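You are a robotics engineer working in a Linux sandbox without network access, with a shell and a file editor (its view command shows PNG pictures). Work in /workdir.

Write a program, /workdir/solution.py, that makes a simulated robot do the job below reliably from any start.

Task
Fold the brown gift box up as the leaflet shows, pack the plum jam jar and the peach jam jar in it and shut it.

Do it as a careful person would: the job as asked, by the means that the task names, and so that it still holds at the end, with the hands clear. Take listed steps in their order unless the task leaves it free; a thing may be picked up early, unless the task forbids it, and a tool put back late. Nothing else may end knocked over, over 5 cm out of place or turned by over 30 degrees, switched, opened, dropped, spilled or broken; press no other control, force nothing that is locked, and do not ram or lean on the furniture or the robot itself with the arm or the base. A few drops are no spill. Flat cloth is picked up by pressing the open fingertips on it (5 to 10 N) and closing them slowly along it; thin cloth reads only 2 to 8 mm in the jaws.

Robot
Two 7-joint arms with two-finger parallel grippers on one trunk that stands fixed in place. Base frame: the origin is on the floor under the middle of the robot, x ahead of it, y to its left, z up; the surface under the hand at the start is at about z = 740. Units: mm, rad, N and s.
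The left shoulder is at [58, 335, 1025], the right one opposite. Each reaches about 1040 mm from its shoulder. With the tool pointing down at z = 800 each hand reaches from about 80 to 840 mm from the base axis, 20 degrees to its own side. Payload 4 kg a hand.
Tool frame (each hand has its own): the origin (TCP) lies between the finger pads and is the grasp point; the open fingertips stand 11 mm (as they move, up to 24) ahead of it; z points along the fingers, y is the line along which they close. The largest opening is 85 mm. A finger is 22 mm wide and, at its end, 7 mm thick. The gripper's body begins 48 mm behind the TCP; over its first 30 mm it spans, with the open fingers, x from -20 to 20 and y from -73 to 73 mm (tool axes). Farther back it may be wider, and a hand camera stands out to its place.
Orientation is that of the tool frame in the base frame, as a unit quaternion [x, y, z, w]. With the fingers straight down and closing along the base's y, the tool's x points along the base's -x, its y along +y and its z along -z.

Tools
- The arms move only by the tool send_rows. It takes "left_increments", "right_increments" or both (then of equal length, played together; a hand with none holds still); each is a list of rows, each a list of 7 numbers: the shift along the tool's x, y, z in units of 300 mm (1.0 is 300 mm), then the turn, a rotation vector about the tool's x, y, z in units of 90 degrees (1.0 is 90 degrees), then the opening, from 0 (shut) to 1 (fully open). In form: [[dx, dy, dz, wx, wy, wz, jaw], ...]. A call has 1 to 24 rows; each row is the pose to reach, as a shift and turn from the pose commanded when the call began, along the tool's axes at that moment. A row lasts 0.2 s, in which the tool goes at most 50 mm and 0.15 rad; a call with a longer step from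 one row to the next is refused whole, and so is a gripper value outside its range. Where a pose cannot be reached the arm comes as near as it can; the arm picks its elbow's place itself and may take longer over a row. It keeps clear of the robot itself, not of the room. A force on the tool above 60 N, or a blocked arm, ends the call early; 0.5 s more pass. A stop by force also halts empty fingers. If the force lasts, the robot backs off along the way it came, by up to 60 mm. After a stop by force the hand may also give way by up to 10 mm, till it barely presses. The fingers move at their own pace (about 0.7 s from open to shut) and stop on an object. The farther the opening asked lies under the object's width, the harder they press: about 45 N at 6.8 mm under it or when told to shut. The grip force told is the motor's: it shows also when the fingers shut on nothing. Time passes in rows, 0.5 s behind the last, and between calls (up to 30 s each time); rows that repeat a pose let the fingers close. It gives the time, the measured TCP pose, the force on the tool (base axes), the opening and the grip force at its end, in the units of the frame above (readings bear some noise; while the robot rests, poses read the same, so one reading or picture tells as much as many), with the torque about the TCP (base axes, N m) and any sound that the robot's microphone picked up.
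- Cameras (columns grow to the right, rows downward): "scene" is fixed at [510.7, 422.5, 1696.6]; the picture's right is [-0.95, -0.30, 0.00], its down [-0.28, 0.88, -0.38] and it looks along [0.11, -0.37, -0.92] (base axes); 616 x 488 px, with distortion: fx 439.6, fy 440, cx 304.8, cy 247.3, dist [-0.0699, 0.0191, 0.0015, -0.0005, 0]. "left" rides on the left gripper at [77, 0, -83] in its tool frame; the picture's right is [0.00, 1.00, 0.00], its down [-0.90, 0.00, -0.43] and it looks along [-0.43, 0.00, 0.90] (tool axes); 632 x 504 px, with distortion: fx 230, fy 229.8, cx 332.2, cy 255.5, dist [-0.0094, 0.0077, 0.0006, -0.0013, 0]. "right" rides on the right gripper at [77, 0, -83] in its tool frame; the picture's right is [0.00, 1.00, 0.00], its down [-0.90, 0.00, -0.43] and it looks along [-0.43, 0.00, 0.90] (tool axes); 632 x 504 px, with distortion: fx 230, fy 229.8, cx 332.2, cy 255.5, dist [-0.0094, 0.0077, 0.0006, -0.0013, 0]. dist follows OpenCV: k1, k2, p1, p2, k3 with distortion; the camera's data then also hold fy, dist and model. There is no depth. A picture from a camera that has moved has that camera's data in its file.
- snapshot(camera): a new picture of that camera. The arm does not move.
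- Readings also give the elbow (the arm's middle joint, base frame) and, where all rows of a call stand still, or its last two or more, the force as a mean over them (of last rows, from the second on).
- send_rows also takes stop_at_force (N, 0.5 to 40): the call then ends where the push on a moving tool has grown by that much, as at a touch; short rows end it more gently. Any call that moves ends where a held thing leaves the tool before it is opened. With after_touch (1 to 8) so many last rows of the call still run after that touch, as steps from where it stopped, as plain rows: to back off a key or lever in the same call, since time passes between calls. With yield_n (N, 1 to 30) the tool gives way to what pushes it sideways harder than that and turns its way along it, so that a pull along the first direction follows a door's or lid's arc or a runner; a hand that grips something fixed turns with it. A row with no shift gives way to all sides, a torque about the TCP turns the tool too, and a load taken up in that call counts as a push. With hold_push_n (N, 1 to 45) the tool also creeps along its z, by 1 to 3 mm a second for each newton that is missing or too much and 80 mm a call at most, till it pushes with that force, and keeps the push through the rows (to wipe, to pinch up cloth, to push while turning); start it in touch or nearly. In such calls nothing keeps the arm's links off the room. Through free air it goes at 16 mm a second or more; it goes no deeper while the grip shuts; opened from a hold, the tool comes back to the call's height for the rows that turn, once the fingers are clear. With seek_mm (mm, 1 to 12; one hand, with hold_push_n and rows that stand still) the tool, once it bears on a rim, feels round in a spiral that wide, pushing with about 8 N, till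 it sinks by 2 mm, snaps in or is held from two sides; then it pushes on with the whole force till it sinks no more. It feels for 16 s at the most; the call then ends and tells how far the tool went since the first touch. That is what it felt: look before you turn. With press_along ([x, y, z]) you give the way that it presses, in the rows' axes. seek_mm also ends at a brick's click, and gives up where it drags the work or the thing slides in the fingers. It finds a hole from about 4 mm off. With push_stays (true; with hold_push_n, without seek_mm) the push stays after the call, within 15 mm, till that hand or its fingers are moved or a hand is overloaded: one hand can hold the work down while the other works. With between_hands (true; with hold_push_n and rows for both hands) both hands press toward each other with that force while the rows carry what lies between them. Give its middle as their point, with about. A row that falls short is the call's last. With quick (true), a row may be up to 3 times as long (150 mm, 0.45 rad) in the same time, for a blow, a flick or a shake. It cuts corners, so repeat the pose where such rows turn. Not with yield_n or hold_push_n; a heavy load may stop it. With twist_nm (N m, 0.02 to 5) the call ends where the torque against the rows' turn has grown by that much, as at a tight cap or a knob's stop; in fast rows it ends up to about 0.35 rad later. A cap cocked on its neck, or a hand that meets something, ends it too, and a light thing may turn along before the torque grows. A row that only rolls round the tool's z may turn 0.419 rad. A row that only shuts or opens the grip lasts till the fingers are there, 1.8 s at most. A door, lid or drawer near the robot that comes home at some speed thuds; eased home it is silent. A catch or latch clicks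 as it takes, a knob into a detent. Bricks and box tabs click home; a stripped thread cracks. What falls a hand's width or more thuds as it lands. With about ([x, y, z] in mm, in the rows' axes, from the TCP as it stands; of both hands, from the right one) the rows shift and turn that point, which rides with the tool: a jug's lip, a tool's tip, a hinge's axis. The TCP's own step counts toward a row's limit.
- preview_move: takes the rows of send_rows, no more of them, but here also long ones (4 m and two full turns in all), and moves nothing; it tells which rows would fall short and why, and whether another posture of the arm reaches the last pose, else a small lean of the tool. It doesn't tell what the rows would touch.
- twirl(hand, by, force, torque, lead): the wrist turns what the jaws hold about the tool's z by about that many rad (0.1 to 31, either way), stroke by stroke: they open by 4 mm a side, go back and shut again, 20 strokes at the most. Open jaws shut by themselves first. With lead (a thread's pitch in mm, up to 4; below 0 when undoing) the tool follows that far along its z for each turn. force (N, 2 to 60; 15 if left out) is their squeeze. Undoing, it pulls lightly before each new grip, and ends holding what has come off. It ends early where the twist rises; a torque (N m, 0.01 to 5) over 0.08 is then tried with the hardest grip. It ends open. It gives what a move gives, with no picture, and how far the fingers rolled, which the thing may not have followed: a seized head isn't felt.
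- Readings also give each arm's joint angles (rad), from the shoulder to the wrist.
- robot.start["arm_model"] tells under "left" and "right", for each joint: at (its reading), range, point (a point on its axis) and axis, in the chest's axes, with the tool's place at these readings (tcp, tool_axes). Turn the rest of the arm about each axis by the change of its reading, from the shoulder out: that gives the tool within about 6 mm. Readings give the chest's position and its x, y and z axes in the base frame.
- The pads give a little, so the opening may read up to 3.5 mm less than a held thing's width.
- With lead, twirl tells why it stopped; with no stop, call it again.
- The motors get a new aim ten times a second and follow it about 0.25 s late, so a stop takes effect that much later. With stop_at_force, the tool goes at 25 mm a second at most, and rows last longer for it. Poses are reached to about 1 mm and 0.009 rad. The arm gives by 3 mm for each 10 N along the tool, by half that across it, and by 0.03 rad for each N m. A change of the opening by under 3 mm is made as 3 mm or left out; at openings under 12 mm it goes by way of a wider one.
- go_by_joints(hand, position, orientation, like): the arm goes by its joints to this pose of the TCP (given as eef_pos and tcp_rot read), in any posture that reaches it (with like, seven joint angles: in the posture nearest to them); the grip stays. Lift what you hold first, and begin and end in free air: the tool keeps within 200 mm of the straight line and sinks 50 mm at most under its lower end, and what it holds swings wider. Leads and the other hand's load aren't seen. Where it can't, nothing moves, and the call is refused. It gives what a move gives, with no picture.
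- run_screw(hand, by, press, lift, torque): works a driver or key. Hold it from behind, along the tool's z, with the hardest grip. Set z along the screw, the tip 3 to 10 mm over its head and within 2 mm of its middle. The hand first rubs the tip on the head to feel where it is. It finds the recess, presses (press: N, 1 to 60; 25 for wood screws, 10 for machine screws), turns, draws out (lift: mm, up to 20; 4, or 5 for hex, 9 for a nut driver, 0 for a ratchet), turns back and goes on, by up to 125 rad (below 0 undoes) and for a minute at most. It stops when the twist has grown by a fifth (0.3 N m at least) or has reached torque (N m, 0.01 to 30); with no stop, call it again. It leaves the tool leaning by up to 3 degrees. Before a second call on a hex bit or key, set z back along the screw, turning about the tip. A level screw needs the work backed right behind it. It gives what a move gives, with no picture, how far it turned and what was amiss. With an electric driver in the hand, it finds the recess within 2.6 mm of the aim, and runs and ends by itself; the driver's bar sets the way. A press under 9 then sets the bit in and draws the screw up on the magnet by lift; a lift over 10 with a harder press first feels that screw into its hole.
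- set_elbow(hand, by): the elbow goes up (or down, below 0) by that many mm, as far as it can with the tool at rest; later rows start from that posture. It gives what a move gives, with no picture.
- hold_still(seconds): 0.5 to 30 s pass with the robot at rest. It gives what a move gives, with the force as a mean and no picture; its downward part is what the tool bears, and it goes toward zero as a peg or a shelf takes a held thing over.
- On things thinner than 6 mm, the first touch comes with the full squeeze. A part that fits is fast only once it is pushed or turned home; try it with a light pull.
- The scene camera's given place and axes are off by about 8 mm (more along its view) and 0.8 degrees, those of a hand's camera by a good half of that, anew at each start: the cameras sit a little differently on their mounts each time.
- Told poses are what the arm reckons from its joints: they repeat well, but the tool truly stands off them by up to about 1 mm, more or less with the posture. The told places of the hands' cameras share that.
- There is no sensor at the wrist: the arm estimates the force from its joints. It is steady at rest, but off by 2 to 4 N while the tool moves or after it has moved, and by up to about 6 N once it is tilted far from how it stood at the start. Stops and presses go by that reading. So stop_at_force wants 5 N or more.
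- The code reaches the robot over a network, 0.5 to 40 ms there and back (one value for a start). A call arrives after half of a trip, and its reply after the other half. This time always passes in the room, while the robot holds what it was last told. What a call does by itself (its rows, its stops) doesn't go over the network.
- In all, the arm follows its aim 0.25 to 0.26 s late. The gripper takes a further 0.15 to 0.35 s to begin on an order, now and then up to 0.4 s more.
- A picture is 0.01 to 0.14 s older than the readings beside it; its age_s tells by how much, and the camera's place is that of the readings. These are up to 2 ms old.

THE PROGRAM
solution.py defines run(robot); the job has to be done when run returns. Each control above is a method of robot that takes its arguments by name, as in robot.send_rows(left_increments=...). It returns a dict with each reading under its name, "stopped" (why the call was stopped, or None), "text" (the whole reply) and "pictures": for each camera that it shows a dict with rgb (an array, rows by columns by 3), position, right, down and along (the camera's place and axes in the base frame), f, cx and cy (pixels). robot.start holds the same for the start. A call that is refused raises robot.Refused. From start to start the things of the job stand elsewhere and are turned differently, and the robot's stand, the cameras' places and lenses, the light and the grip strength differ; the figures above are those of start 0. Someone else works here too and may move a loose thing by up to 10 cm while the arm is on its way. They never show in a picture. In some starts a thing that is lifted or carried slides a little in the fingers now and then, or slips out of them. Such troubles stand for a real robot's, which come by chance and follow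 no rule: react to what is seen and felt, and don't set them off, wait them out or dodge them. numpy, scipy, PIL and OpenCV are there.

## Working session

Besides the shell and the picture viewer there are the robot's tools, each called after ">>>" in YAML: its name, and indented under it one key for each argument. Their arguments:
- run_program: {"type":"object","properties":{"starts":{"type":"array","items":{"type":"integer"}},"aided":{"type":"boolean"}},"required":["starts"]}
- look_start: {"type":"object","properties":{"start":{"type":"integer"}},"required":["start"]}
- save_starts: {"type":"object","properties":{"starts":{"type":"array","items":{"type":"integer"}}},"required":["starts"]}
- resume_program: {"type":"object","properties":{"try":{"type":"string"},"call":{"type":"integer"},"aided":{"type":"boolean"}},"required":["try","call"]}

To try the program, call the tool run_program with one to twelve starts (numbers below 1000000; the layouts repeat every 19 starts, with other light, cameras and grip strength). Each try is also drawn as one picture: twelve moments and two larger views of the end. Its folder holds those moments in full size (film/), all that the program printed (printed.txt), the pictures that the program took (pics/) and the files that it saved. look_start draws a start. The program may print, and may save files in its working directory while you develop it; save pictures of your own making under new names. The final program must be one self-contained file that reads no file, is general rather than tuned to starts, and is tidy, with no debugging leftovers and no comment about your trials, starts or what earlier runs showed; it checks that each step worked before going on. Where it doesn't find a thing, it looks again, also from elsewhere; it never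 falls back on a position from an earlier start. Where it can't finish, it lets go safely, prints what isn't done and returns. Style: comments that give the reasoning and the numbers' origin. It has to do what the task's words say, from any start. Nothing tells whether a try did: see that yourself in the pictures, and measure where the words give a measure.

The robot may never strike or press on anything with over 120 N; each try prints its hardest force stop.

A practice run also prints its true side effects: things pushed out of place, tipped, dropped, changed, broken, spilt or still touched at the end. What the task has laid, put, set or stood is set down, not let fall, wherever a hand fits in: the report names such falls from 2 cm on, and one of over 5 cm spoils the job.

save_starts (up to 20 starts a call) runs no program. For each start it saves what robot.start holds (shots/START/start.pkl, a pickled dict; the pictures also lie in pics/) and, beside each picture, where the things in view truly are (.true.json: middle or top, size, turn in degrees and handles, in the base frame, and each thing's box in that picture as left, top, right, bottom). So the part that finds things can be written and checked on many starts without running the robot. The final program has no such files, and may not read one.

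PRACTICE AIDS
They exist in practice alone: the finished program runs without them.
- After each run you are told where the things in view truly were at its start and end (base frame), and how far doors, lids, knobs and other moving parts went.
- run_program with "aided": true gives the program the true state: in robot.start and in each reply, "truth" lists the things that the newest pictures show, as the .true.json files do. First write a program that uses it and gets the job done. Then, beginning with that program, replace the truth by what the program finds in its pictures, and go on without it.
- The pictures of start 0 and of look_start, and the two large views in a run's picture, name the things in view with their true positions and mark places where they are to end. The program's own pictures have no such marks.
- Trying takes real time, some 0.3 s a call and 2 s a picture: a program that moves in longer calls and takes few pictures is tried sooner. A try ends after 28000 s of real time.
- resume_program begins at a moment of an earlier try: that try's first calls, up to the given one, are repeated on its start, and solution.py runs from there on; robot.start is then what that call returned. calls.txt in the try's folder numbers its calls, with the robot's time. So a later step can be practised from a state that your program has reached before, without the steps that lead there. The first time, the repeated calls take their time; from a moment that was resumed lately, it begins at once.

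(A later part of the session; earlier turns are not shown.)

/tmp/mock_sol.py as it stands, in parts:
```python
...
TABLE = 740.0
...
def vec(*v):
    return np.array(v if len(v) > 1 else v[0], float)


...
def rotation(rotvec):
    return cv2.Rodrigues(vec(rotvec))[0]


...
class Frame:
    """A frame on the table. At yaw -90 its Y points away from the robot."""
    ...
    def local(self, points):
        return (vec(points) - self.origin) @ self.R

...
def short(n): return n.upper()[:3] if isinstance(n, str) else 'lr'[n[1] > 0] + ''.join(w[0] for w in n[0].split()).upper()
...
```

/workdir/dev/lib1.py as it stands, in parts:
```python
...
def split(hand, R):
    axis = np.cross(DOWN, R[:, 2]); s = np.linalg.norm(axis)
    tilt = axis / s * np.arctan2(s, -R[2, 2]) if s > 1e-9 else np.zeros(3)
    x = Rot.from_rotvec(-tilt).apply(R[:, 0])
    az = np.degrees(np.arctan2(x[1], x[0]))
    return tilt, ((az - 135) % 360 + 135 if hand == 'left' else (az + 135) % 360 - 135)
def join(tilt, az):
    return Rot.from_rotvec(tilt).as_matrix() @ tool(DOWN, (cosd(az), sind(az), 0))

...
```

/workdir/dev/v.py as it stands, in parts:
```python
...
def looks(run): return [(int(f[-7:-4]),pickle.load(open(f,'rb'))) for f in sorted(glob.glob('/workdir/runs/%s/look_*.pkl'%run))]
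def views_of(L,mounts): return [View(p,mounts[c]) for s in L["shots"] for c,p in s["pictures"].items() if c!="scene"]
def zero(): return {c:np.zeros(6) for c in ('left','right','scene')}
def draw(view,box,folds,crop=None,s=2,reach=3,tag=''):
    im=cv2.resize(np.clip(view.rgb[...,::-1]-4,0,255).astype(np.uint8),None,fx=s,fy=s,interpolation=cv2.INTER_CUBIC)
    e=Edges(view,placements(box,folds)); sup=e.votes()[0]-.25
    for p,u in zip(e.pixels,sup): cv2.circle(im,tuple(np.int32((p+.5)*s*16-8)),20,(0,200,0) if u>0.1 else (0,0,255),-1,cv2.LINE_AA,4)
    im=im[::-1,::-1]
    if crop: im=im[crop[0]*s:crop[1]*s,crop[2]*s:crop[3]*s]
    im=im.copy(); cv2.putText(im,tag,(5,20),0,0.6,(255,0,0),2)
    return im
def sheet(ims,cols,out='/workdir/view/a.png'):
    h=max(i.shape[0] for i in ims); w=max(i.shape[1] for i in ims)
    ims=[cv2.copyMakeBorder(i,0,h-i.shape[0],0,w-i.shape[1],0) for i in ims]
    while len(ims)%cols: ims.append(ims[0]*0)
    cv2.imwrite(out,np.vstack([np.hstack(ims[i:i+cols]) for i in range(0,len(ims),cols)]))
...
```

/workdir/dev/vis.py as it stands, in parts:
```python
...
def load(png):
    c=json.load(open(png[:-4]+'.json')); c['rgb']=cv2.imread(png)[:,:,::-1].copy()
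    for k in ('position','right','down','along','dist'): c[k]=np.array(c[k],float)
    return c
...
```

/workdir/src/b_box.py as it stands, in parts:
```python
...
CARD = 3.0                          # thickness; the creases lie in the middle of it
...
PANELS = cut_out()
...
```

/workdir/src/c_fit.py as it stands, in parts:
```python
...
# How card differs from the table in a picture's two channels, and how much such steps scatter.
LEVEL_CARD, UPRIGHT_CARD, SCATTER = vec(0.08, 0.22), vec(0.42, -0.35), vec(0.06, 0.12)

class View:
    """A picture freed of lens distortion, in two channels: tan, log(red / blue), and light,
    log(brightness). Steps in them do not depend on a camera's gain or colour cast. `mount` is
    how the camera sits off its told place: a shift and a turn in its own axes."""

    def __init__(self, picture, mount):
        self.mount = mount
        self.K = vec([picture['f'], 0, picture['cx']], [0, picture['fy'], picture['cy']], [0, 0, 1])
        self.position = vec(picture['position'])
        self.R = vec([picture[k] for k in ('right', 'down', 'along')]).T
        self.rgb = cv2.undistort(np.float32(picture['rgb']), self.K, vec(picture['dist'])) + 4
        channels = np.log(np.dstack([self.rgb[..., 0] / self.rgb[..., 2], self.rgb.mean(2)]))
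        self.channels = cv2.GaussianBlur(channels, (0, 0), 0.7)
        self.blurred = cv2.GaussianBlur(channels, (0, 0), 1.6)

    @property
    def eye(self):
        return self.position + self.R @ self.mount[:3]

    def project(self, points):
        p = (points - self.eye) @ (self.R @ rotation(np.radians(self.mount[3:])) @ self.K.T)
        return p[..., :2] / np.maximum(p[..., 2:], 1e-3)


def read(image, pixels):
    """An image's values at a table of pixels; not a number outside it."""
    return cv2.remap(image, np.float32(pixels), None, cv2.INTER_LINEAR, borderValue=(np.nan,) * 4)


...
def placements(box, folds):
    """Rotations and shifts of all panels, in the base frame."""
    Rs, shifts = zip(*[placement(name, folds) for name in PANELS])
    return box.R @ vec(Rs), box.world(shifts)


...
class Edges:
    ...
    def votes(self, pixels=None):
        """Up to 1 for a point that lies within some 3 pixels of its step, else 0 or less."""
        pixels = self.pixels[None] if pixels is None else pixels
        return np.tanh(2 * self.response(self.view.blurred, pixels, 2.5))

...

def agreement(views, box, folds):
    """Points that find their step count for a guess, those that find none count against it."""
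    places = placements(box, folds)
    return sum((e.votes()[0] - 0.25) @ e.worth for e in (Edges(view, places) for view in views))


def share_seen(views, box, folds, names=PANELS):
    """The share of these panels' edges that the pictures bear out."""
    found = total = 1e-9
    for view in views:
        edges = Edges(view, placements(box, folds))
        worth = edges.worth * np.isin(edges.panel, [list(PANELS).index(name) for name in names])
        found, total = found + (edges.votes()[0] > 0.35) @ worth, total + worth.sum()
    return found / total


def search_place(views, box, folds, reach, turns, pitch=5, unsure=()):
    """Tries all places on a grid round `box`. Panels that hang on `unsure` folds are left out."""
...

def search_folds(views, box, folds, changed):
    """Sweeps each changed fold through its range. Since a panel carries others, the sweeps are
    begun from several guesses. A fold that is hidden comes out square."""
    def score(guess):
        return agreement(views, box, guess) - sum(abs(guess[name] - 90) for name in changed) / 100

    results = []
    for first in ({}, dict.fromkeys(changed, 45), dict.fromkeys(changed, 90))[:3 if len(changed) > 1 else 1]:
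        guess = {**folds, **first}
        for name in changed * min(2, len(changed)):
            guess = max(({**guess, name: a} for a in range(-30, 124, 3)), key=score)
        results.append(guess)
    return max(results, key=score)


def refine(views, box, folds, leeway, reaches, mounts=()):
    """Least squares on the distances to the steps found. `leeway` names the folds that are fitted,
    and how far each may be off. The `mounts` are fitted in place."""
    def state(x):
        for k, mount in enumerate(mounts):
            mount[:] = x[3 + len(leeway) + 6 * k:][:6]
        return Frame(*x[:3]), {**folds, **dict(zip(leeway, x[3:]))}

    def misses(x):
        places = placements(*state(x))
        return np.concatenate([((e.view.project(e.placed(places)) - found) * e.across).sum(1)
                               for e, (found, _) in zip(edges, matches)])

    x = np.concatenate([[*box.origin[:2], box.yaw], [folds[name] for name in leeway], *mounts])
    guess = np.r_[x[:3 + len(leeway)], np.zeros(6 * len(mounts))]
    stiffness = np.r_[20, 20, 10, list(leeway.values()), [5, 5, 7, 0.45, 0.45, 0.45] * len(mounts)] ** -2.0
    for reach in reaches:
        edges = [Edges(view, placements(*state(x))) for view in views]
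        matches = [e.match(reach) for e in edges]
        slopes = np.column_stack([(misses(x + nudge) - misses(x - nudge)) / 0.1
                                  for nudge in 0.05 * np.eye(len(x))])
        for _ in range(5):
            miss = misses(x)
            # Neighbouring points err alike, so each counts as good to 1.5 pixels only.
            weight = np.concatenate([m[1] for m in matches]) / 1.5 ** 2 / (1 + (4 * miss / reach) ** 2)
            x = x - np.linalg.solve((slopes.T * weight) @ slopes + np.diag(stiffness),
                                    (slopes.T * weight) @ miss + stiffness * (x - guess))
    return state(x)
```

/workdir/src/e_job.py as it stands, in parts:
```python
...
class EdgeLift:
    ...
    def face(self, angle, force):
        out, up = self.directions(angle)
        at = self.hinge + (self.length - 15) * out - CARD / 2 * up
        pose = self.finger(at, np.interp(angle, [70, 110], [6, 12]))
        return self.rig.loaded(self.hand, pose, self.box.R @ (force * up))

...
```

```bash
cd /workdir && python3 - <<'E'
s=open('src/c_fit.py').read()
s=s.replace('''        self.blurred = cv2.GaussianBlur(channels, (0, 0), 1.6)
''','''        self.blurred = cv2.GaussianBlur(channels, (0, 0), 1.6)
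        # Most of what is seen over the middle of the table, dark hands apart, is bare wood.
        seen = read(self.blurred, self.project(grid(range(420, 760, 10), range(-300, 600, 10), TABLE)))
        seen = seen[np.isfinite(seen[..., 0])]
        self.wood = np.median(seen[seen[:, 1] > np.percentile(seen[:, 1], 80) - 0.6], 0)
        # 1 where the picture is as tan as upright card, -1 where it is not, 0 on grey things.
        tan = self.channels[..., 0] - self.wood[0]
        self.upright = np.tanh((tan - 0.22) / 0.08) * (tan > -0.15)
''')
s=s.replace('''def read(image, pixels):''','''def grid(xs, ys, z):
    return np.dstack(np.broadcast_arrays(vec(xs)[:, None], vec(ys), z))


def read(image, pixels):''')
old=s[s.index("def agreement("):s.index("def share_seen")]
new='''def cover(view, places):
    """How much more tan than plain picture the panels cover, in pixels. Level card may be either,
    since shadow makes it tan."""
    drawn = np.zeros(view.upright.shape, np.uint8)
    faces = [(np.c_[corners, np.full(len(corners), CARD / 2)] @ R.T + shift, R[:, 2])
             for (_, _, _, corners), R, shift in zip(PANELS.values(), *places)]
    for corners, normal in sorted(faces, key=lambda face: face[0][:, 2].mean()):
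        level = normal[2] * np.sign(normal @ (view.eye - corners[0])) > 0.5
        pixels = np.clip(view.project(corners), -2000, 2000)
        cv2.fillConvexPoly(drawn, np.int32(16 * pixels), 1 if level else 2, shift=4)
    return view.upright[drawn == 2].sum() + view.upright[drawn == 1].clip(0).sum()


def agreement(views, box, folds):
    """Points that find their step count for a guess, those that find none count against it.
    Each stands for some 40 pixels of area."""
    places = placements(box, folds)
    return sum((e.votes()[0] - 0.3) @ e.worth + cover(e.view, places) / 40
               for e in (Edges(view, places) for view in views))


'''
s=s.replace(old,new)
old=s[s.index("def search_folds("):s.index("def refine(")]
new='''def search_folds(views, box, folds, expected):
    """Sweeps these folds through the angles at which they can rest, from where they were and from
    where they are expected. A fold that is hidden comes out as expected."""
    def score(guess):
        return agreement(views, box, guess) - sum(min(abs(guess[name] - angle) / 6, 5)
                                                  for name, angle in expected.items())

    results = []
    for guess in ({**folds, **expected}, folds)[:len(expected)]:
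        for name in list(expected) * min(2, len(expected)):
            angles = range(0, 93, 3) if PANELS[name][0] == 'base' else range(-30, 102, 3)
            guess = max([guess] + [{**guess, name: a} for a in angles], key=score)
        results.append(guess)
    return max(results, key=score)


'''
s=s.replace(old,new)
open('src/c_fit.py','w').write(s)
E
cat > dev/v5.py <<'E'
exec(open('/workdir/dev/v.py').read())
def err(box,T): T=Frame(*T); return np.r_[T.local(box.origin)[:2],box.yaw-T.yaw]
EXP={'front':82,'back':88,'lid':90,'tuck':82,'front ear':85,'back ear':85,'wing':87,'outer':90,'top':82,'inner':98}
kind=lambda n: n if isinstance(n,str) else n[0]
ims=[]
for run in sys.argv[1:]:
    Ls=looks(run); mounts=zero(); flat={n:0. for n in PANELS if n!='base'}
    V=views_of(Ls[0][1],mounts)+views_of(Ls[1][1],mounts); t=time.time()
    box,_=refine(V,Frame(*Ls[1][1]['box']),flat,{},(14,8,4,3,3),[mounts['left'],mounts['right']]); print('calib ',err(box,Ls[1][1]['box']))
    folds=flat; fixed=set()
    for n,L in Ls[2:]:
        if L['tag']!='look': continue
        V=views_of(L,mounts); t=time.time(); ch={k:EXP[kind(k)] for k in L['changed']}
        if list(ch)==[('back ear',-1)] and folds['back']<20: ch={('back ear',-1):62}
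        if list(ch)==['back',('back ear',-1)]: ch={'back':88,('back ear',-1):7,('back ear',1):-17}
        if len(ch)==1 and kind(list(ch)[0])=='back ear' and folds['back']>20 and ('outer',-1) not in fixed: ch['back']=folds['back']
        if list(ch)==['front'] and folds['front']>50: ch={'front':88}
        if np.abs(err(Frame(*L['prior'][0]),prev)).max()>1e-6 if n!=Ls[2][0] else True: box=Frame(*L['prior'][0])
        box=search_place(V,box,folds,25,range(-12,13,2),5,ch); t1=time.time()-t
        box,_=refine(V,box,{**folds,**ch},{},(5,3))
        if ch: folds=search_folds(V,box,folds,ch)
        t2=time.time()-t
        box,folds=refine(V,box,folds,{k:5 if k in ch else 3 if abs(a)>8 else 1 for k,a in folds.items() if k not in fixed},(4,3,3))
        prev=L['box']
        print('%3d %s err %s sh %.2f t %.1f %.1f %.1f'%(n,len(V),err(box,L['box']),share_seen(V,box,folds),t1,t2,time.time()-t),' '.join('%s%s=%.0f/%s'%('*'*(k in ch),short(k),a,'%.0f'%L['seen'][k] if k in L['seen'] else '?') for k,a in folds.items() if k in ch or (k in L['seen'] and abs(a-L['seen'][k])>2.5)))
        if str(n) in os.environ.get('SHOW','').split(): ims+=[draw(v,box,folds,(120,504,130,460),tag=str(n)) for v in V]
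        for s in (-1,1):
            if ('outer',s) in ch:
                f={('outer',s):89.6,('top',s):82,('inner',s):98,('front ear',s):90,('back ear',s):90}; folds.update(f); fixed|=set(f)
if ims: sheet(ims,3)
E
python3 dev/v5.py 048_start1 048_start10
```

```text
calib  [ 0.6  -0.37 -0.04]
 21 2 err [ 0.72 -1.58 -0.04] sh 0.98 t 0.1 0.1 0.2 
 27 2 err [ 0.81 -1.84 -0.04] sh 0.98 t 0.1 0.1 0.2 
 37 2 err [ 0.83 -1.41  0.04] sh 0.80 t 0.1 0.3 0.4 *FRO=62/80
 47 2 err [ 1.02 -1.19  0.04] sh 0.80 t 0.1 0.4 0.5 FRO=64/80 *lBE=56/62
 57 2 err [ 1.08 -1.11  0.1 ] sh 0.47 t 0.1 2.7 2.8 FRO=66/79 *BAC=51/88 *lBE=19/7 *rBE=-21/-18
 63 1 err [ 1.68 -1.16 -0.06] sh 0.43 t 0.1 0.2 0.2 *FRO=30/88 BAC=51/86 lBE=20/7
 70 1 err [  3.69 -14.14   4.18] sh 0.40 t 0.1 1.0 1.1 FRO=30/89 *BAC=53/78 lBE=20/7 *rBE=63/?
 80 1 err [ 1.68 -0.98 -0.  ] sh 0.46 t 0.0 0.2 0.3 FRO=29/88 BAC=54/78 lBE=19/7 *rFE=63/84
 88 1 err [ 1.79 -1.22 -0.06] sh 0.44 t 0.1 0.2 0.2 FRO=30/88 *BAC=49/88 lBE=20/7 rFE=63/84
 96 1 err [ 0.03 -0.93 -0.03] sh 0.34 t 0.0 0.1 0.1 FRO=30/89 BAC=48/89 rFE=64/90 rBE=63/90
104 1 err [ 0.01 -0.82  0.07] sh 0.36 t 0.0 1.0 1.1 FRO=29/89 *BAC=45/89 *lBE=63/? rFE=64/90 rBE=63/90
111 1 err [-0.18 -1.07  0.07] sh 0.37 t 0.1 0.2 0.3 FRO=29/89 BAC=45/89 *lFE=63/? rFE=63/90 rBE=63/90
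123 1 err [ -8.98 -22.26  -0.09] sh 0.36 t 0.1 1.4 1.5 FRO=29/89 BAC=46/89 *lO=67/90 *lT=-8/82 *lI=-12/? rFE=64/90 rBE=63/90 rO=1/6
130 1 err [ 1.99 -1.18  0.18] sh 0.44 t 0.1 1.1 1.1 FRO=29/89 BAC=47/89 *rFE=64/? *rBE=63/?
146 1 err [  1.16 -20.51  -0.34] sh 0.42 t 0.1 1.4 1.5 FRO=29/89 BAC=48/89 *rO=67/90 *rT=61/83 *rI=97/?
150 2 err [  0.46 -20.99  -0.08] sh 0.51 t 0.1 0.1 0.2 FRO=29/89 BAC=48/89
163 2 err [  0.52 -21.14  -0.08] sh 0.50 t 0.1 0.1 0.2 FRO=29/89 BAC=48/89
173 2 err [  0.73 -21.11  -0.1 ] sh 0.49 t 0.1 0.1 0.2 FRO=29/89 BAC=48/89
178 1 err [  0.1  -21.04   0.22] sh 0.48 t 0.1 0.1 0.1 FRO=29/90 BAC=47/89
187 1 err [ -0.2  -21.77   0.09] sh 0.48 t 0.1 0.2 0.3 FRO=29/89 BAC=48/89 *TUC=12/82
194 1 err [ -0.51 -22.55   0.25] sh 0.46 t 0.1 0.2 0.3 FRO=29/89 BAC=48/89 TUC=12/82 *lW=12/87
197 2 err [  0.19 -21.85   0.14] sh 0.47 t 0.1 0.1 0.2 FRO=29/89 BAC=47/89 lW=12/87
202 1 err [  0.52 -21.51  -0.59] sh 0.48 t 0.1 0.1 0.1 FRO=29/89 BAC=50/89 TUC=12/80 lW=12/87
209 1 err [  0.81 -21.75  -0.82] sh 0.47 t 0.1 0.2 0.3 FRO=29/89 BAC=50/90 TUC=12/80 lW=12/87 *rW=36/87
213 2 err [  0.15 -21.91  -0.05] sh 0.46 t 0.1 0.1 0.2 FRO=29/90 BAC=50/90 lW=12/87 rW=36/87
224 2 err [  0.33 -16.28   0.64] sh 0.48 t 0.1 2.0 2.0 FRO=28/90 BAC=50/91 *LID=-0/91 *TUC=1/? lW=12/89 rW=36/89
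calib  [-0.6   0.39  0.13]
 17 2 err [-0.76  0.02  0.36] sh 0.99 t 0.1 0.1 0.2 
 30 2 err [-0.89 -0.39  0.53] sh 0.99 t 0.1 0.3 0.4 *FRO=79/80
 40 2 err [-0.91 -0.13  0.49] sh 0.97 t 0.1 0.3 0.4 *lBE=58/62
 50 2 err [-0.95 -0.3   0.25] sh 0.59 t 0.1 2.6 2.7 *BAC=42/88 *lBE=24/7 *rBE=-25/-17
 56 1 err [-7.72  0.38  0.18] sh 0.48 t 0.1 0.2 0.3 *FRO=76/88 BAC=43/83 lBE=25/7 rT=0/4
 63 1 err [-0.37 12.05 -3.57] sh 0.42 t 0.1 0.9 1.0 FRO=80/89 *BAC=45/80 lBE=25/7 *rBE=60/? rT=0/-6
 70 1 err [-0.92  0.71  0.  ] sh 0.42 t 0.1 0.2 0.3 FRO=83/88 BAC=45/80 lBE=25/7 *rFE=30/82
 80 1 err [-0.86  0.72  0.19] sh 0.47 t 0.0 0.2 0.2 *BAC=19/88 lBE=25/7 rFE=30/82
 90 1 err [-0.77 -0.56  0.34] sh 0.50 t 0.1 0.1 0.2 BAC=19/88 rFE=29/90 rBE=60/90
 97 1 err [-0.77 -0.48  0.22] sh 0.52 t 0.1 0.2 0.3 BAC=19/88 *lBE=66/? rFE=27/90 rBE=60/90
104 1 err [-0.58 -1.11  0.32] sh 0.55 t 0.1 0.2 0.3 BAC=19/88 *lFE=90/? rFE=26/90 rBE=60/90
116 1 err [1.27 0.42 0.14] sh 0.50 t 0.1 1.4 1.5 BAC=19/89 *lO=85/90 *lT=12/81 *lI=24/? rFE=23/90 rBE=61/90 rO=1/6
123 1 err [-0.96  1.6  -0.13] sh 0.56 t 0.1 1.0 1.1 BAC=19/88 *rFE=85/? *rBE=57/? rO=2/4
137 1 err [-1.69  0.87 -0.35] sh 0.54 t 0.1 1.5 1.5 BAC=20/89 *rO=66/90 *rT=56/81 *rI=101/?
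141 2 err [-0.95  0.32  0.35] sh 0.60 t 0.1 0.1 0.2 BAC=20/89
154 2 err [-1.07  0.02  0.18] sh 0.58 t 0.1 0.1 0.2 BAC=19/90
164 2 err [-0.91  0.05  0.19] sh 0.56 t 0.1 0.1 0.2 BAC=20/89
169 1 err [0.03 0.03 0.53] sh 0.56 t 0.1 0.1 0.1 BAC=20/89
177 1 err [0.27 0.28 0.45] sh 0.57 t 0.1 0.2 0.2 BAC=20/90 *TUC=-4/84
184 1 err [-0.32  0.16  0.45] sh 0.58 t 0.1 0.2 0.3 BAC=20/90 TUC=-4/84 *lW=57/87
187 2 err [-0.89  0.29  0.48] sh 0.55 t 0.1 0.1 0.2 BAC=20/90 lW=57/87
192 1 err [-2.95  0.76 -0.06] sh 0.58 t 0.1 0.1 0.1 BAC=20/90 TUC=-4/82 lW=57/87
199 1 err [-2.69  0.8  -0.17] sh 0.60 t 0.1 0.2 0.3 BAC=20/90 TUC=-4/83 lW=57/87 *rW=50/88
203 2 err [-0.65  0.13  0.34] sh 0.57 t 0.1 0.1 0.2 BAC=20/90 lW=57/87 rW=50/88
213 2 err [-1.01  0.18  0.32] sh 0.52 t 0.1 2.0 2.1 BAC=20/91 *LID=0/92 *TUC=-3/? lW=57/89 rW=51/89
```

```bash
cd /workdir && python3 - <<'E'
s=open('src/c_fit.py').read()
old=s[s.index("        # 1 where the picture is as tan"):s.index("    @property\n    def eye")]
new='''        # From 1 to -1: how much a pixel looks like upright card, or like level card in full light.
        # Grey things may be hands that hide the card, and count neither way.
        tan, light = np.moveaxis(self.channels - self.wood, 2, 0)
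        self.upright = np.tanh((tan - 0.22) / 0.08) * (tan > -0.15)
        self.lit = np.tanh((light + np.minimum(tan, 0.1) - 0.15) / 0.1) * (tan > -0.15) / 2

'''
s=s.replace(old,new)
old=s[s.index("def cover("):s.index("def agreement(")]
new='''def cover(view, places):
    """How well the picture suits the faces that are drawn over it, in pixels. Card that lies on
    the table may be lit or in shadow, where it looks like upright card."""
    drawn = np.zeros(view.lit.shape, np.uint8)
    faces = [(np.c_[corners, np.full(len(corners), CARD / 2)] @ R.T + shift, R[:, 2])
             for (_, _, _, corners), R, shift in zip(PANELS.values(), *places)]
    for corners, normal in sorted(faces, key=lambda face: face[0][:, 2].mean()):
        level = normal[2] * np.sign(normal @ (view.eye - corners[0])) > 0.8
        kind = 1 if not level else 2 if corners[:, 2].min() > TABLE + 20 else 3
        pixels = np.clip(view.project(corners), -2000, 2000)
        cv2.fillConvexPoly(drawn, np.int32(16 * pixels), kind, shift=4)
    lying = drawn == 3
    return (view.upright[drawn == 1].sum() + view.lit[drawn == 2].sum()
            + np.maximum(view.upright[lying], view.lit[lying]).sum())


'''
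s=s.replace(old,new)
open('src/c_fit.py','w').write(s)
E
python3 dev/v5.py 048_start1 048_start10
```

```text
calib  [ 0.6  -0.37 -0.04]
 21 2 err [ 0.72 -1.58 -0.04] sh 0.98 t 0.1 0.1 0.2 
 27 2 err [ 0.81 -1.84 -0.04] sh 0.98 t 0.1 0.1 0.2 
 37 2 err [ 0.84 -1.55  0.04] sh 0.83 t 0.1 0.2 0.3 *FRO=84/80
 47 2 err [ 1.02 -1.29  0.05] sh 0.97 t 0.1 0.3 0.4 *lBE=63/62
 57 2 err [ 1.2  -1.17  0.1 ] sh 0.58 t 0.1 2.4 2.4 *BAC=-1/88 *lBE=66/7 *rBE=35/-18
 63 1 err [ 1.73 -1.49 -0.  ] sh 0.43 t 0.0 0.1 0.2 *FRO=87/88 BAC=-0/86 lBE=66/7
 70 1 err [ 1.7  -0.77  0.07] sh 0.41 t 0.0 0.2 0.3 BAC=-0/78 lBE=66/7 *rBE=63/?
 80 1 err [ 1.54 -1.03  0.02] sh 0.45 t 0.0 0.2 0.3 BAC=-0/78 lBE=66/7 *rFE=87/84
 88 1 err [ 1.64 -1.18 -0.06] sh 0.49 t 0.0 0.1 0.2 *BAC=3/88 lBE=66/7 rFE=87/84
 96 1 err [ 0.31 -1.08 -0.08] sh 0.46 t 0.0 0.1 0.1 BAC=3/89 rFE=87/90 rBE=63/90
104 1 err [ 0.31 -1.09 -0.01] sh 0.47 t 0.0 0.2 0.3 BAC=3/89 *lBE=66/? rFE=86/90 rBE=63/90
111 1 err [ 0.22 -1.07  0.06] sh 0.52 t 0.0 0.2 0.3 BAC=4/89 *lFE=89/? rFE=86/90 rBE=63/90
123 1 err [ 0.82 -1.13  0.3 ] sh 0.48 t 0.0 1.3 1.4 BAC=4/89 *lO=90/90 *lT=81/82 *lI=98/? rFE=86/90 rBE=62/90 rO=1/6
130 1 err [ 1.8  -0.76  0.03] sh 0.58 t 0.0 1.0 1.1 BAC=4/89 *rFE=87/? *rBE=63/?
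146 1 err [-0.42 -0.89 -0.11] sh 0.57 t 0.0 1.3 1.4 BAC=4/89 *rO=89/90 *rT=81/83 *rI=98/?
150 2 err [ 0.51 -0.94 -0.06] sh 0.61 t 0.1 0.1 0.2 BAC=4/89
163 2 err [ 0.5  -0.93 -0.01] sh 0.59 t 0.1 0.1 0.2 BAC=4/89
173 2 err [ 0.69 -0.89 -0.01] sh 0.58 t 0.1 0.1 0.2 BAC=4/89
178 1 err [ 0.1  -0.16  0.03] sh 0.59 t 0.0 0.1 0.1 BAC=4/89
187 1 err [-0.05 -0.59 -0.02] sh 0.56 t 0.1 0.2 0.2 BAC=4/89 *TUC=-30/82
194 1 err [-0.45 -0.68  0.35] sh 0.57 t 0.0 0.2 0.2 BAC=4/89 TUC=-30/82 *lW=66/87
197 2 err [ 0.15 -1.04 -0.  ] sh 0.56 t 0.1 0.1 0.2 BAC=4/89 lW=66/87
202 1 err [ 0.27 -1.22 -0.09] sh 0.55 t 0.0 0.1 0.1 BAC=4/89 TUC=-30/80 lW=66/87
209 1 err [ 0.64 -1.07 -0.11] sh 0.55 t 0.0 0.2 0.2 BAC=4/90 TUC=-30/80 lW=66/87 *rW=66/87
213 2 err [ 0.11 -1.11  0.02] sh 0.56 t 0.1 0.1 0.2 BAC=4/90 lW=66/87 rW=66/87
224 2 err [ 0.21 -0.99  0.05] sh 0.60 t 0.1 1.9 2.0 BAC=4/91 *LID=99/91 *TUC=99/? lW=66/89 rW=66/89
calib  [-0.6   0.39  0.13]
 17 2 err [-0.76  0.02  0.36] sh 0.99 t 0.1 0.1 0.2 
 30 2 err [-0.89 -0.39  0.53] sh 0.99 t 0.1 0.2 0.3 *FRO=79/80
 40 2 err [-0.95 -0.14  0.49] sh 0.97 t 0.1 0.3 0.4 *lBE=64/62
 50 2 err [-0.93 -0.29  0.25] sh 0.58 t 0.1 2.3 2.4 *BAC=-3/88 *lBE=-1/7 *rBE=37/-17
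 56 1 err [-0.47  0.5   0.19] sh 0.44 t 0.0 0.1 0.2 *FRO=76/88 BAC=-3/83 lBE=-1/7 rT=0/4
 63 1 err [ 0.04 12.37 -3.68] sh 0.42 t 0.0 0.2 0.2 FRO=79/89 BAC=-3/80 lBE=-1/7 *rBE=66/? rT=0/-6
 70 1 err [-0.7   7.13 -2.06] sh 0.46 t 0.0 0.2 0.2 FRO=84/88 BAC=-3/80 lBE=-1/7 *rFE=83/82
 80 1 err [-1.07  0.52  0.28] sh 0.50 t 0.0 0.1 0.2 *BAC=-1/88 lBE=-1/7 rFE=85/82
 90 1 err [-0.8  -0.64  0.33] sh 0.48 t 0.0 0.1 0.1 BAC=-1/88 rFE=85/90 rBE=66/90
 97 1 err [-0.75 -0.46  0.24] sh 0.51 t 0.0 0.2 0.2 BAC=-1/88 *lBE=63/? rFE=85/90 rBE=66/90
104 1 err [-0.59 -1.04  0.34] sh 0.54 t 0.0 0.2 0.3 BAC=-1/88 *lFE=90/? rFE=85/90 rBE=66/90
116 1 err [0.99 0.1  0.58] sh 0.53 t 0.0 1.3 1.4 BAC=-2/89 *lO=90/90 *lT=81/81 *lI=98/? rFE=86/90 rBE=66/90 rO=1/6
123 1 err [-1.04  0.71  0.24] sh 0.54 t 0.0 1.0 1.1 BAC=-2/88 *rFE=85/? *rBE=69/? rO=2/4
137 1 err [-2.94  0.72  0.  ] sh 0.53 t 0.1 1.4 1.5 BAC=-2/89 *rO=89/90 *rT=81/81 *rI=98/?
141 2 err [-0.9  -0.29  0.15] sh 0.60 t 0.1 0.1 0.2 BAC=-2/89
154 2 err [-1.03 -0.67  0.03] sh 0.59 t 0.1 0.1 0.2 BAC=-2/90
164 2 err [-0.88 -0.71  0.02] sh 0.57 t 0.1 0.1 0.2 BAC=-2/89
169 1 err [ 0.11 -1.5   0.02] sh 0.60 t 0.0 0.1 0.1 BAC=-2/89
177 1 err [ 0.45 -0.17  0.47] sh 0.60 t 0.0 0.2 0.2 BAC=-2/90 *TUC=-29/84
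184 1 err [-0.25 -0.1   0.52] sh 0.61 t 0.1 0.2 0.2 BAC=-2/90 TUC=-28/84 *lW=62/87
187 2 err [-0.89  0.15  0.67] sh 0.58 t 0.1 0.1 0.2 BAC=-2/90 lW=61/87
192 1 err [-3.01  0.3   0.2 ] sh 0.58 t 0.1 0.1 0.1 BAC=-2/90 TUC=-29/82 lW=61/87
199 1 err [-2.74  0.3   0.23] sh 0.57 t 0.1 0.2 0.2 BAC=-1/90 TUC=-29/83 lW=61/87 *rW=63/88
203 2 err [-0.65 -0.12  0.46] sh 0.58 t 0.1 0.1 0.2 BAC=-2/90 lW=59/87 rW=63/88
213 2 err [-1.   -0.01  0.32] sh 0.53 t 0.1 1.9 2.0 BAC=-1/91 *LID=99/92 *TUC=96/? lW=59/89 rW=63/89
```

```bash
cd /workdir && cat > dev/v9.py <<'E'
exec(open('/workdir/dev/v.py').read())
import collections
acc=collections.defaultdict(list); ims=[]
for run in ('048_start1','048_start10'):
    mounts=pickle.load(open('/tmp/t_%s.pkl'%run,'rb'))
    for n,L in looks(run)[4:]:
        if L['tag']!='look': continue
        for v,cam in zip(views_of(L,mounts),[c for s in L['shots'] for c in s['pictures']]):
            P=placements(Frame(*L['box']),L['folds']); d=np.zeros(v.lit.shape,np.uint8)
            faces=[(k,np.c_[c,np.full(len(c),1.5)]@R.T+sh,R[:,2]) for k,((_,_,_,c),R,sh) in enumerate(zip(PANELS.values(),*P))]
            for k,c,nr in sorted(faces,key=lambda f:-np.linalg.norm(f[1].mean(0)-v.eye)): cv2.fillConvexPoly(d,np.int32(16*np.clip(v.project(c),-2000,2000)),k+1,shift=4)
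            for k,c,nr in faces:
                m=cv2.erode(np.uint8(d==k+1),np.ones((5,5)))>0
                if m.sum()>150:
                    nm=list(PANELS)[k]; nz=nr[2]*np.sign(nr@(v.eye-c[0]))
                    acc[nm if isinstance(nm,str) else nm[0],round(nz*2)/2+0,run[4:],cam[0]].append(np.median(v.channels[m]-v.wood,0))
            if n in (57,50,194,184): ims+=[cv2.cvtColor(np.uint8(127+127*np.hstack([v.upright[::-1,::-1][100:,100:500],v.lit[::-1,::-1][100:,100:500]])),cv2.COLOR_GRAY2BGR)]; print(run,n,v.wood)
last=None
for k,a in sorted(acc.items()):
    if k[:2]!=last: print('\n',*k[:2],end=': '); last=k[:2]
    a=vec(a); print('%s%s %.2f..%.2f L%.2f'%(k[2][5:],k[3],a[:,0].min(),a[:,0].max(),np.median(a[:,1])),end=' | ')
sheet(ims,2)
E
python3 dev/v9.py
```

```text
048_start1 57 [0.48 4.86]
048_start1 57 [0.38 5.02]
048_start1 194 [0.38 4.98]
048_start10 50 [0.51 4.75]
048_start10 50 [0.41 5.01]
048_start10 184 [0.38 4.97]

 back 0.0: 1l 0.16..0.32 L-0.24 | 1r 0.11..0.31 L-0.26 | 10l 0.09..0.30 L-0.35 | 10r 0.11..0.28 L-0.32 | 
 back 1.0: 1l 0.05..0.05 L0.16 | 1r 0.04..0.04 L0.20 | 10l 0.09..0.09 L0.17 | 10r 0.08..0.08 L0.20 | 
 back ear 0.0: 1l 0.15..0.51 L-0.78 | 1r 0.09..0.31 L-0.26 | 10l 0.10..0.54 L-0.82 | 10r 0.09..0.27 L-0.30 | 
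 back ear 0.5: 1r 0.11..0.11 L0.00 | 10r 0.16..0.16 L-0.06 | 
 back ear 1.0: 1l 0.04..0.05 L0.19 | 1r 0.02..0.04 L0.22 | 10l 0.08..0.08 L0.19 | 10r 0.07..0.07 L0.21 | 
 base 1.0: 1l 0.04..0.27 L-0.04 | 1r 0.02..0.30 L0.08 | 10l 0.04..0.28 L-0.13 | 10r 0.01..0.34 L0.01 | 
 front 0.0: 1l 0.16..0.41 L-0.44 | 1r 0.10..0.27 L-0.36 | 10l 0.12..0.27 L-0.50 | 10r 0.07..0.28 L-0.39 | 
 front ear 0.0: 1l 0.13..0.42 L-0.98 | 1r 0.13..0.30 L-0.27 | 10l 0.07..0.38 L-1.37 | 10r 0.17..0.28 L-0.27 | 
 inner 0.0: 1l 0.54..0.61 L-1.10 | 1r 0.34..0.42 L-0.85 | 10l 0.48..0.55 L-1.06 | 10r 0.28..0.36 L-0.87 | 
 inner 1.0: 1l -0.03..0.07 L0.18 | 1r -0.05..0.06 L0.22 | 10l -0.03..0.10 L0.18 | 10r -0.27..0.10 L0.19 | 
 lid 0.0: 1l 0.12..0.33 L-0.11 | 1r 0.07..0.28 L-0.15 | 10l 0.07..0.24 L-0.14 | 10r 0.07..0.28 L-0.15 | 
 lid 1.0: 1l 0.06..0.16 L0.15 | 1r 0.04..0.16 L0.19 | 10l 0.09..0.19 L0.16 | 10r 0.08..0.18 L0.18 | 
 outer 0.0: 1l 0.35..0.36 L-0.72 | 1r 0.28..0.30 L-0.42 | 10l 0.25..0.30 L-0.62 | 10r 0.21..0.23 L-0.39 | 
 outer 1.0: 1l -0.01..0.07 L0.26 | 1r -0.04..0.11 L0.21 | 10l -0.01..0.11 L0.25 | 10r -0.05..0.14 L0.17 | 
 top 1.0: 1l 0.00..0.19 L0.11 | 1r -0.05..0.16 L0.26 | 10l -0.00..0.21 L0.16 | 10r -0.03..0.19 L0.19 | 
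 tuck 0.0: 1l 0.10..0.18 L-0.03 | 1r 0.06..0.18 L-0.08 | 10l 0.04..0.20 L-0.06 | 10r 0.05..0.20 L-0.11 | 
 tuck 1.0: 1l 0.07..0.09 L0.28 | 1r 0.05..0.09 L0.29 | 10l 0.10..0.14 L0.25 | 10r 0.09..0.13 L0.26 | 
 wing 0.0: 1l -0.26..0.39 L-0.09 | 1r 0.07..0.26 L-0.11 | 10l -0.24..0.36 L-0.14 | 10r 0.05..0.22 L-0.17 | 
 wing 1.0: 1l 0.06..0.06 L0.16 | 1r 0.04..0.05 L0.20 | 10l 0.08..0.10 L0.18 | 10r 0.07..0.08 L0.20 | 
```

View /workdir/view/a.png

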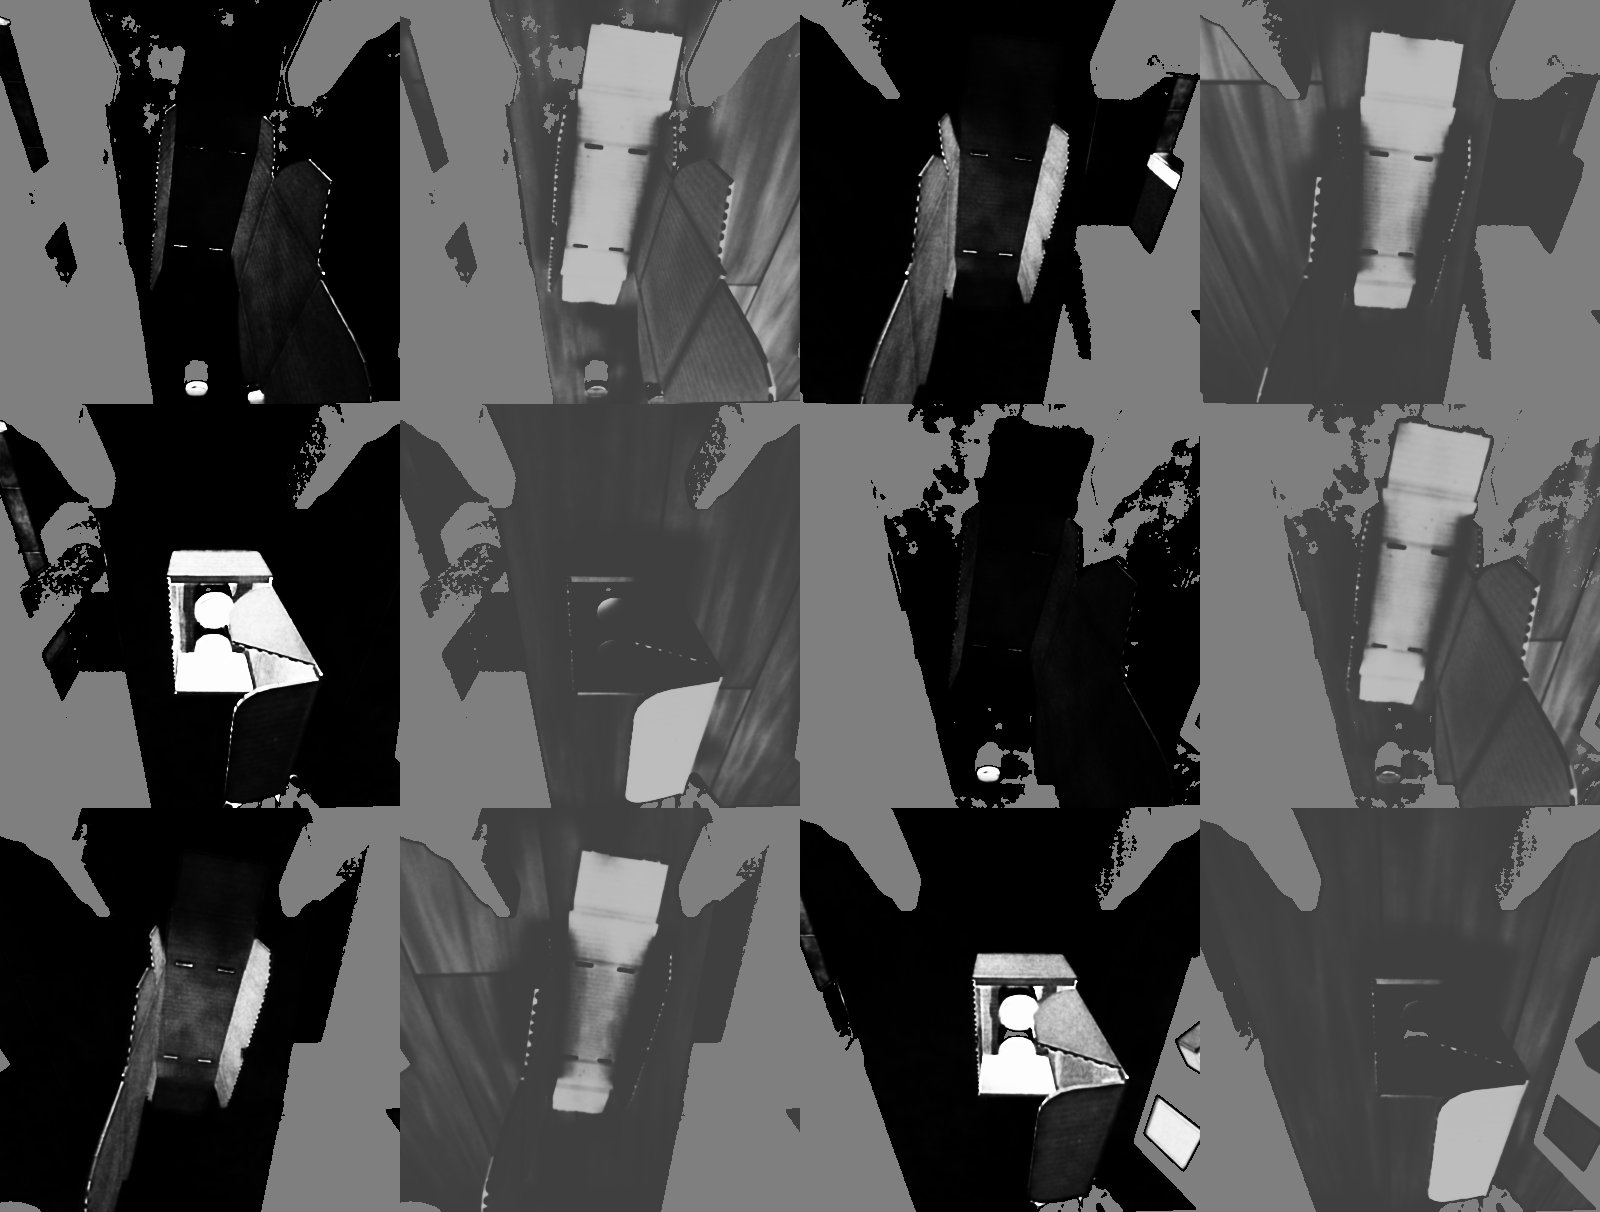

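```bash
cd /workdir && python3 - <<'E'
s=open('src/c_fit.py').read()
old=s[s.index("        # Most of what is seen"):s.index("    @property\n    def eye")]
new='''        self.wood = self.bare_wood()
        # From 1 to -1: how much a pixel looks like upright card, or like level card in full light.
        # Grey things may be hands that hide the card, and count neither way.
        tan, light = np.moveaxis(self.channels - self.wood, 2, 0)
        self.upright = np.tanh((tan - 0.15 * light - 0.13) / 0.05) * (tan > -0.15)
        self.lit = np.tanh((light + np.minimum(tan, 0.1) - 0.15) / 0.1) * (tan > -0.15) / 2

    def bare_wood(self):
        """Over the middle of the table, dark hands apart, most pixels show wood; more of the rest
        show card, which is more tan, than grey things."""
        pixels = grid(range(4, self.rgb.shape[1], 8), range(4, self.rgb.shape[0], 8), 1)
        spots = self.meet(pixels[..., :2], TABLE)
        tan, light = read(self.blurred, pixels[..., :2])[(np.abs(spots - (570, 100, TABLE)) < (150, 450, 1)).all(-1)].T
        bright = light > np.percentile(light, 80) - 0.5
        wood = np.percentile(tan[bright], 40)
        return vec(wood, np.median(light[bright & (np.abs(tan - wood) < 0.03)]))

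'''
s=s.replace(old,new)
s=s.replace('''    def project(self, points):
        p = (points - self.eye) @ (self.R @ rotation(np.radians(self.mount[3:])) @ self.K.T)
        return p[..., :2] / np.maximum(p[..., 2:], 1e-3)
''','''    @property
    def matrix(self):
        return self.R @ rotation(np.radians(self.mount[3:])) @ self.K.T

    def project(self, points):
        p = (points - self.eye) @ self.matrix
        return p[..., :2] / np.maximum(p[..., 2:], 1e-3)

    def meet(self, pixels, z):
        """Where the rays through these pixels come down to this height."""
        rays = np.insert(pixels, 2, 1, -1) @ np.linalg.inv(self.matrix)
        return self.eye + rays * (z - self.eye[2]) / np.minimum(rays[..., 2:], -1e-3)
''')
s=s.replace("vec(0.08, 0.22), vec(0.42, -0.35)","vec(0.08, 0.22), vec(0.28, -0.25)")
open('src/c_fit.py','w').write(s)
E
python3 dev/v5.py 048_start1 048_start10
```

```text
calib  [ 0.6  -0.37 -0.04]
 21 2 err [ 0.72 -1.58 -0.04] sh 0.98 t 0.1 0.1 0.2 
 27 2 err [ 0.81 -1.84 -0.04] sh 0.98 t 0.1 0.1 0.2 
 37 2 err [ 0.83 -1.48  0.04] sh 0.99 t 0.1 0.3 0.4 *FRO=79/80
 47 2 err [ 1.03 -1.24  0.05] sh 0.98 t 0.1 0.4 0.5 *lBE=57/62
 57 2 err [ 0.84 -1.18  0.08] sh 0.95 t 0.1 2.6 2.7 *BAC=88/88 *lBE=7/7 *rBE=-20/-18
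 63 1 err [ 1.39 -1.29 -0.04] sh 0.81 t 0.0 0.2 0.2 *FRO=87/88
 70 1 err [ 1.33 -0.62  0.  ] sh 0.83 t 0.0 0.9 1.0 *BAC=79/78 *rBE=79/?
 80 1 err [ 0.99 -1.12  0.05] sh 0.87 t 0.0 0.2 0.3 *rFE=86/84
 88 1 err [ 0.99 -1.14 -0.09] sh 0.86 t 0.0 0.2 0.2 *BAC=89/88
 96 1 err [ 0.28 -0.97 -0.05] sh 0.83 t 0.0 0.1 0.1 rFE=86/90 rBE=81/90
104 1 err [ 0.52 -0.94  0.06] sh 0.84 t 0.0 0.9 1.0 *BAC=89/89 *lBE=88/? rFE=86/90 rBE=82/90
111 1 err [ 0.37 -0.92  0.13] sh 0.88 t 0.0 0.2 0.3 *lFE=88/? rFE=86/90 rBE=84/90
123 1 err [ 0.87 -0.94  0.34] sh 0.85 t 0.0 1.4 1.4 *lO=90/90 *lT=45/82 *lI=100/? rFE=87/90 rBE=84/90 rO=1/6
130 1 err [ 1.39 -0.6  -0.06] sh 0.88 t 0.0 1.1 1.1 *rFE=86/? *rBE=79/?
146 1 err [-0.26 -0.07 -0.05] sh 0.78 t 0.0 1.4 1.5 *rO=85/90 *rT=16/83 *rI=19/?
150 2 err [ 0.47 -0.98 -0.07] sh 0.95 t 0.1 0.1 0.2 
163 2 err [ 0.5  -0.98 -0.06] sh 0.93 t 0.1 0.1 0.2 
173 2 err [ 0.65 -1.   -0.07] sh 0.92 t 0.1 0.1 0.2 
178 1 err [ 0.57 -0.96 -0.06] sh 0.91 t 0.0 0.1 0.1 
187 1 err [ 0.07 -0.61  0.19] sh 0.93 t 0.0 0.2 0.2 *TUC=83/82
194 1 err [-0.48 -1.63  0.43] sh 0.93 t 0.0 0.2 0.2 *lW=89/87
197 2 err [ 0.21 -1.24  0.11] sh 0.93 t 0.1 0.1 0.2 
202 1 err [ 0.24 -1.53  0.03] sh 0.92 t 0.0 0.1 0.1 TUC=83/80
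209 1 err [ 0.55 -1.22 -0.09] sh 0.91 t 0.0 0.2 0.2 TUC=83/80 *rW=73/87
213 2 err [ 0.1  -1.36  0.11] sh 0.93 t 0.1 0.1 0.2 rW=75/87
224 2 err [ 0.37 -1.26  0.08] sh 0.86 t 0.1 1.8 1.9 *LID=92/91 *TUC=69/? rW=74/89
calib  [-0.6   0.39  0.13]
 17 2 err [-0.76  0.02  0.36] sh 0.99 t 0.1 0.1 0.2 
 30 2 err [-0.92 -0.35  0.52] sh 0.99 t 0.1 0.3 0.4 *FRO=79/80
 40 2 err [-0.95 -0.08  0.48] sh 0.99 t 0.1 0.3 0.4 *lBE=59/62
 50 2 err [-0.7  -0.3   0.22] sh 0.93 t 0.1 2.7 2.8 *BAC=88/88 *lBE=6/7 *rBE=-18/-17
 56 1 err [-1.41  0.74  0.22] sh 0.81 t 0.1 0.2 0.2 *FRO=76/88 rT=0/4
 63 1 err [-2.44  8.71 -2.52] sh 0.65 t 0.0 0.9 1.0 FRO=82/89 *BAC=83/80 *rBE=81/? rT=0/-6
 70 1 err [-1.39  0.69  0.07] sh 0.86 t 0.0 0.2 0.3 *rFE=85/82
 80 1 err [-1.41  0.46  0.27] sh 0.85 t 0.1 0.2 0.2 *BAC=88/88 rFE=85/82
 90 1 err [-0.52 -0.74  0.27] sh 0.85 t 0.1 0.1 0.1 rFE=85/90 rBE=81/90
 97 1 err [-0.24 -0.61  0.21] sh 0.85 t 0.0 1.0 1.1 *BAC=89/88 *lBE=90/? rFE=86/90 rBE=83/90
104 1 err [-0.14 -1.1   0.34] sh 0.87 t 0.1 0.2 0.3 *lFE=89/? rFE=86/90 rBE=85/90
116 1 err [ 1.11 -0.44  0.18] sh 0.84 t 0.1 1.5 1.6 *lO=90/90 *lT=44/81 *lI=99/? rFE=87/90 rBE=86/90 rO=1/6
123 1 err [-1.44  0.95  0.03] sh 0.86 t 0.1 1.1 1.2 *rFE=84/? *rBE=78/? rO=2/4
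137 1 err [-3.02  1.02 -0.04] sh 0.85 t 0.1 1.5 1.5 *rO=89/90 *rT=46/81 *rI=101/?
141 2 err [-0.94 -0.22 -0.05] sh 0.92 t 0.1 0.1 0.2 
154 2 err [-1.06 -0.3  -0.01] sh 0.90 t 0.1 0.1 0.2 
164 2 err [-0.97 -0.28  0.09] sh 0.88 t 0.1 0.1 0.2 
169 1 err [ 0.56 -0.65  0.42] sh 0.85 t 0.0 0.1 0.1 
177 1 err [ 0.78 -0.48  0.3 ] sh 0.93 t 0.0 0.2 0.2 *TUC=85/84
184 1 err [ 0.   -1.43  0.39] sh 0.94 t 0.0 0.2 0.2 *lW=44/87
187 2 err [-0.86 -1.08  0.7 ] sh 0.90 t 0.1 0.1 0.2 lW=44/87
192 1 err [-2.96  0.51  0.21] sh 0.93 t 0.0 0.1 0.1 TUC=86/82 lW=44/87
199 1 err [-2.84  0.51 -0.07] sh 0.95 t 0.0 0.2 0.2 TUC=87/83 lW=44/87 *rW=41/88
203 2 err [-0.6  -0.7   0.56] sh 0.91 t 0.1 0.1 0.2 lW=42/87 rW=40/88
213 2 err [-1.14 -0.25  0.39] sh 0.70 t 0.1 1.9 2.0 *LID=92/92 *TUC=61/? lW=43/89 rW=40/89
```

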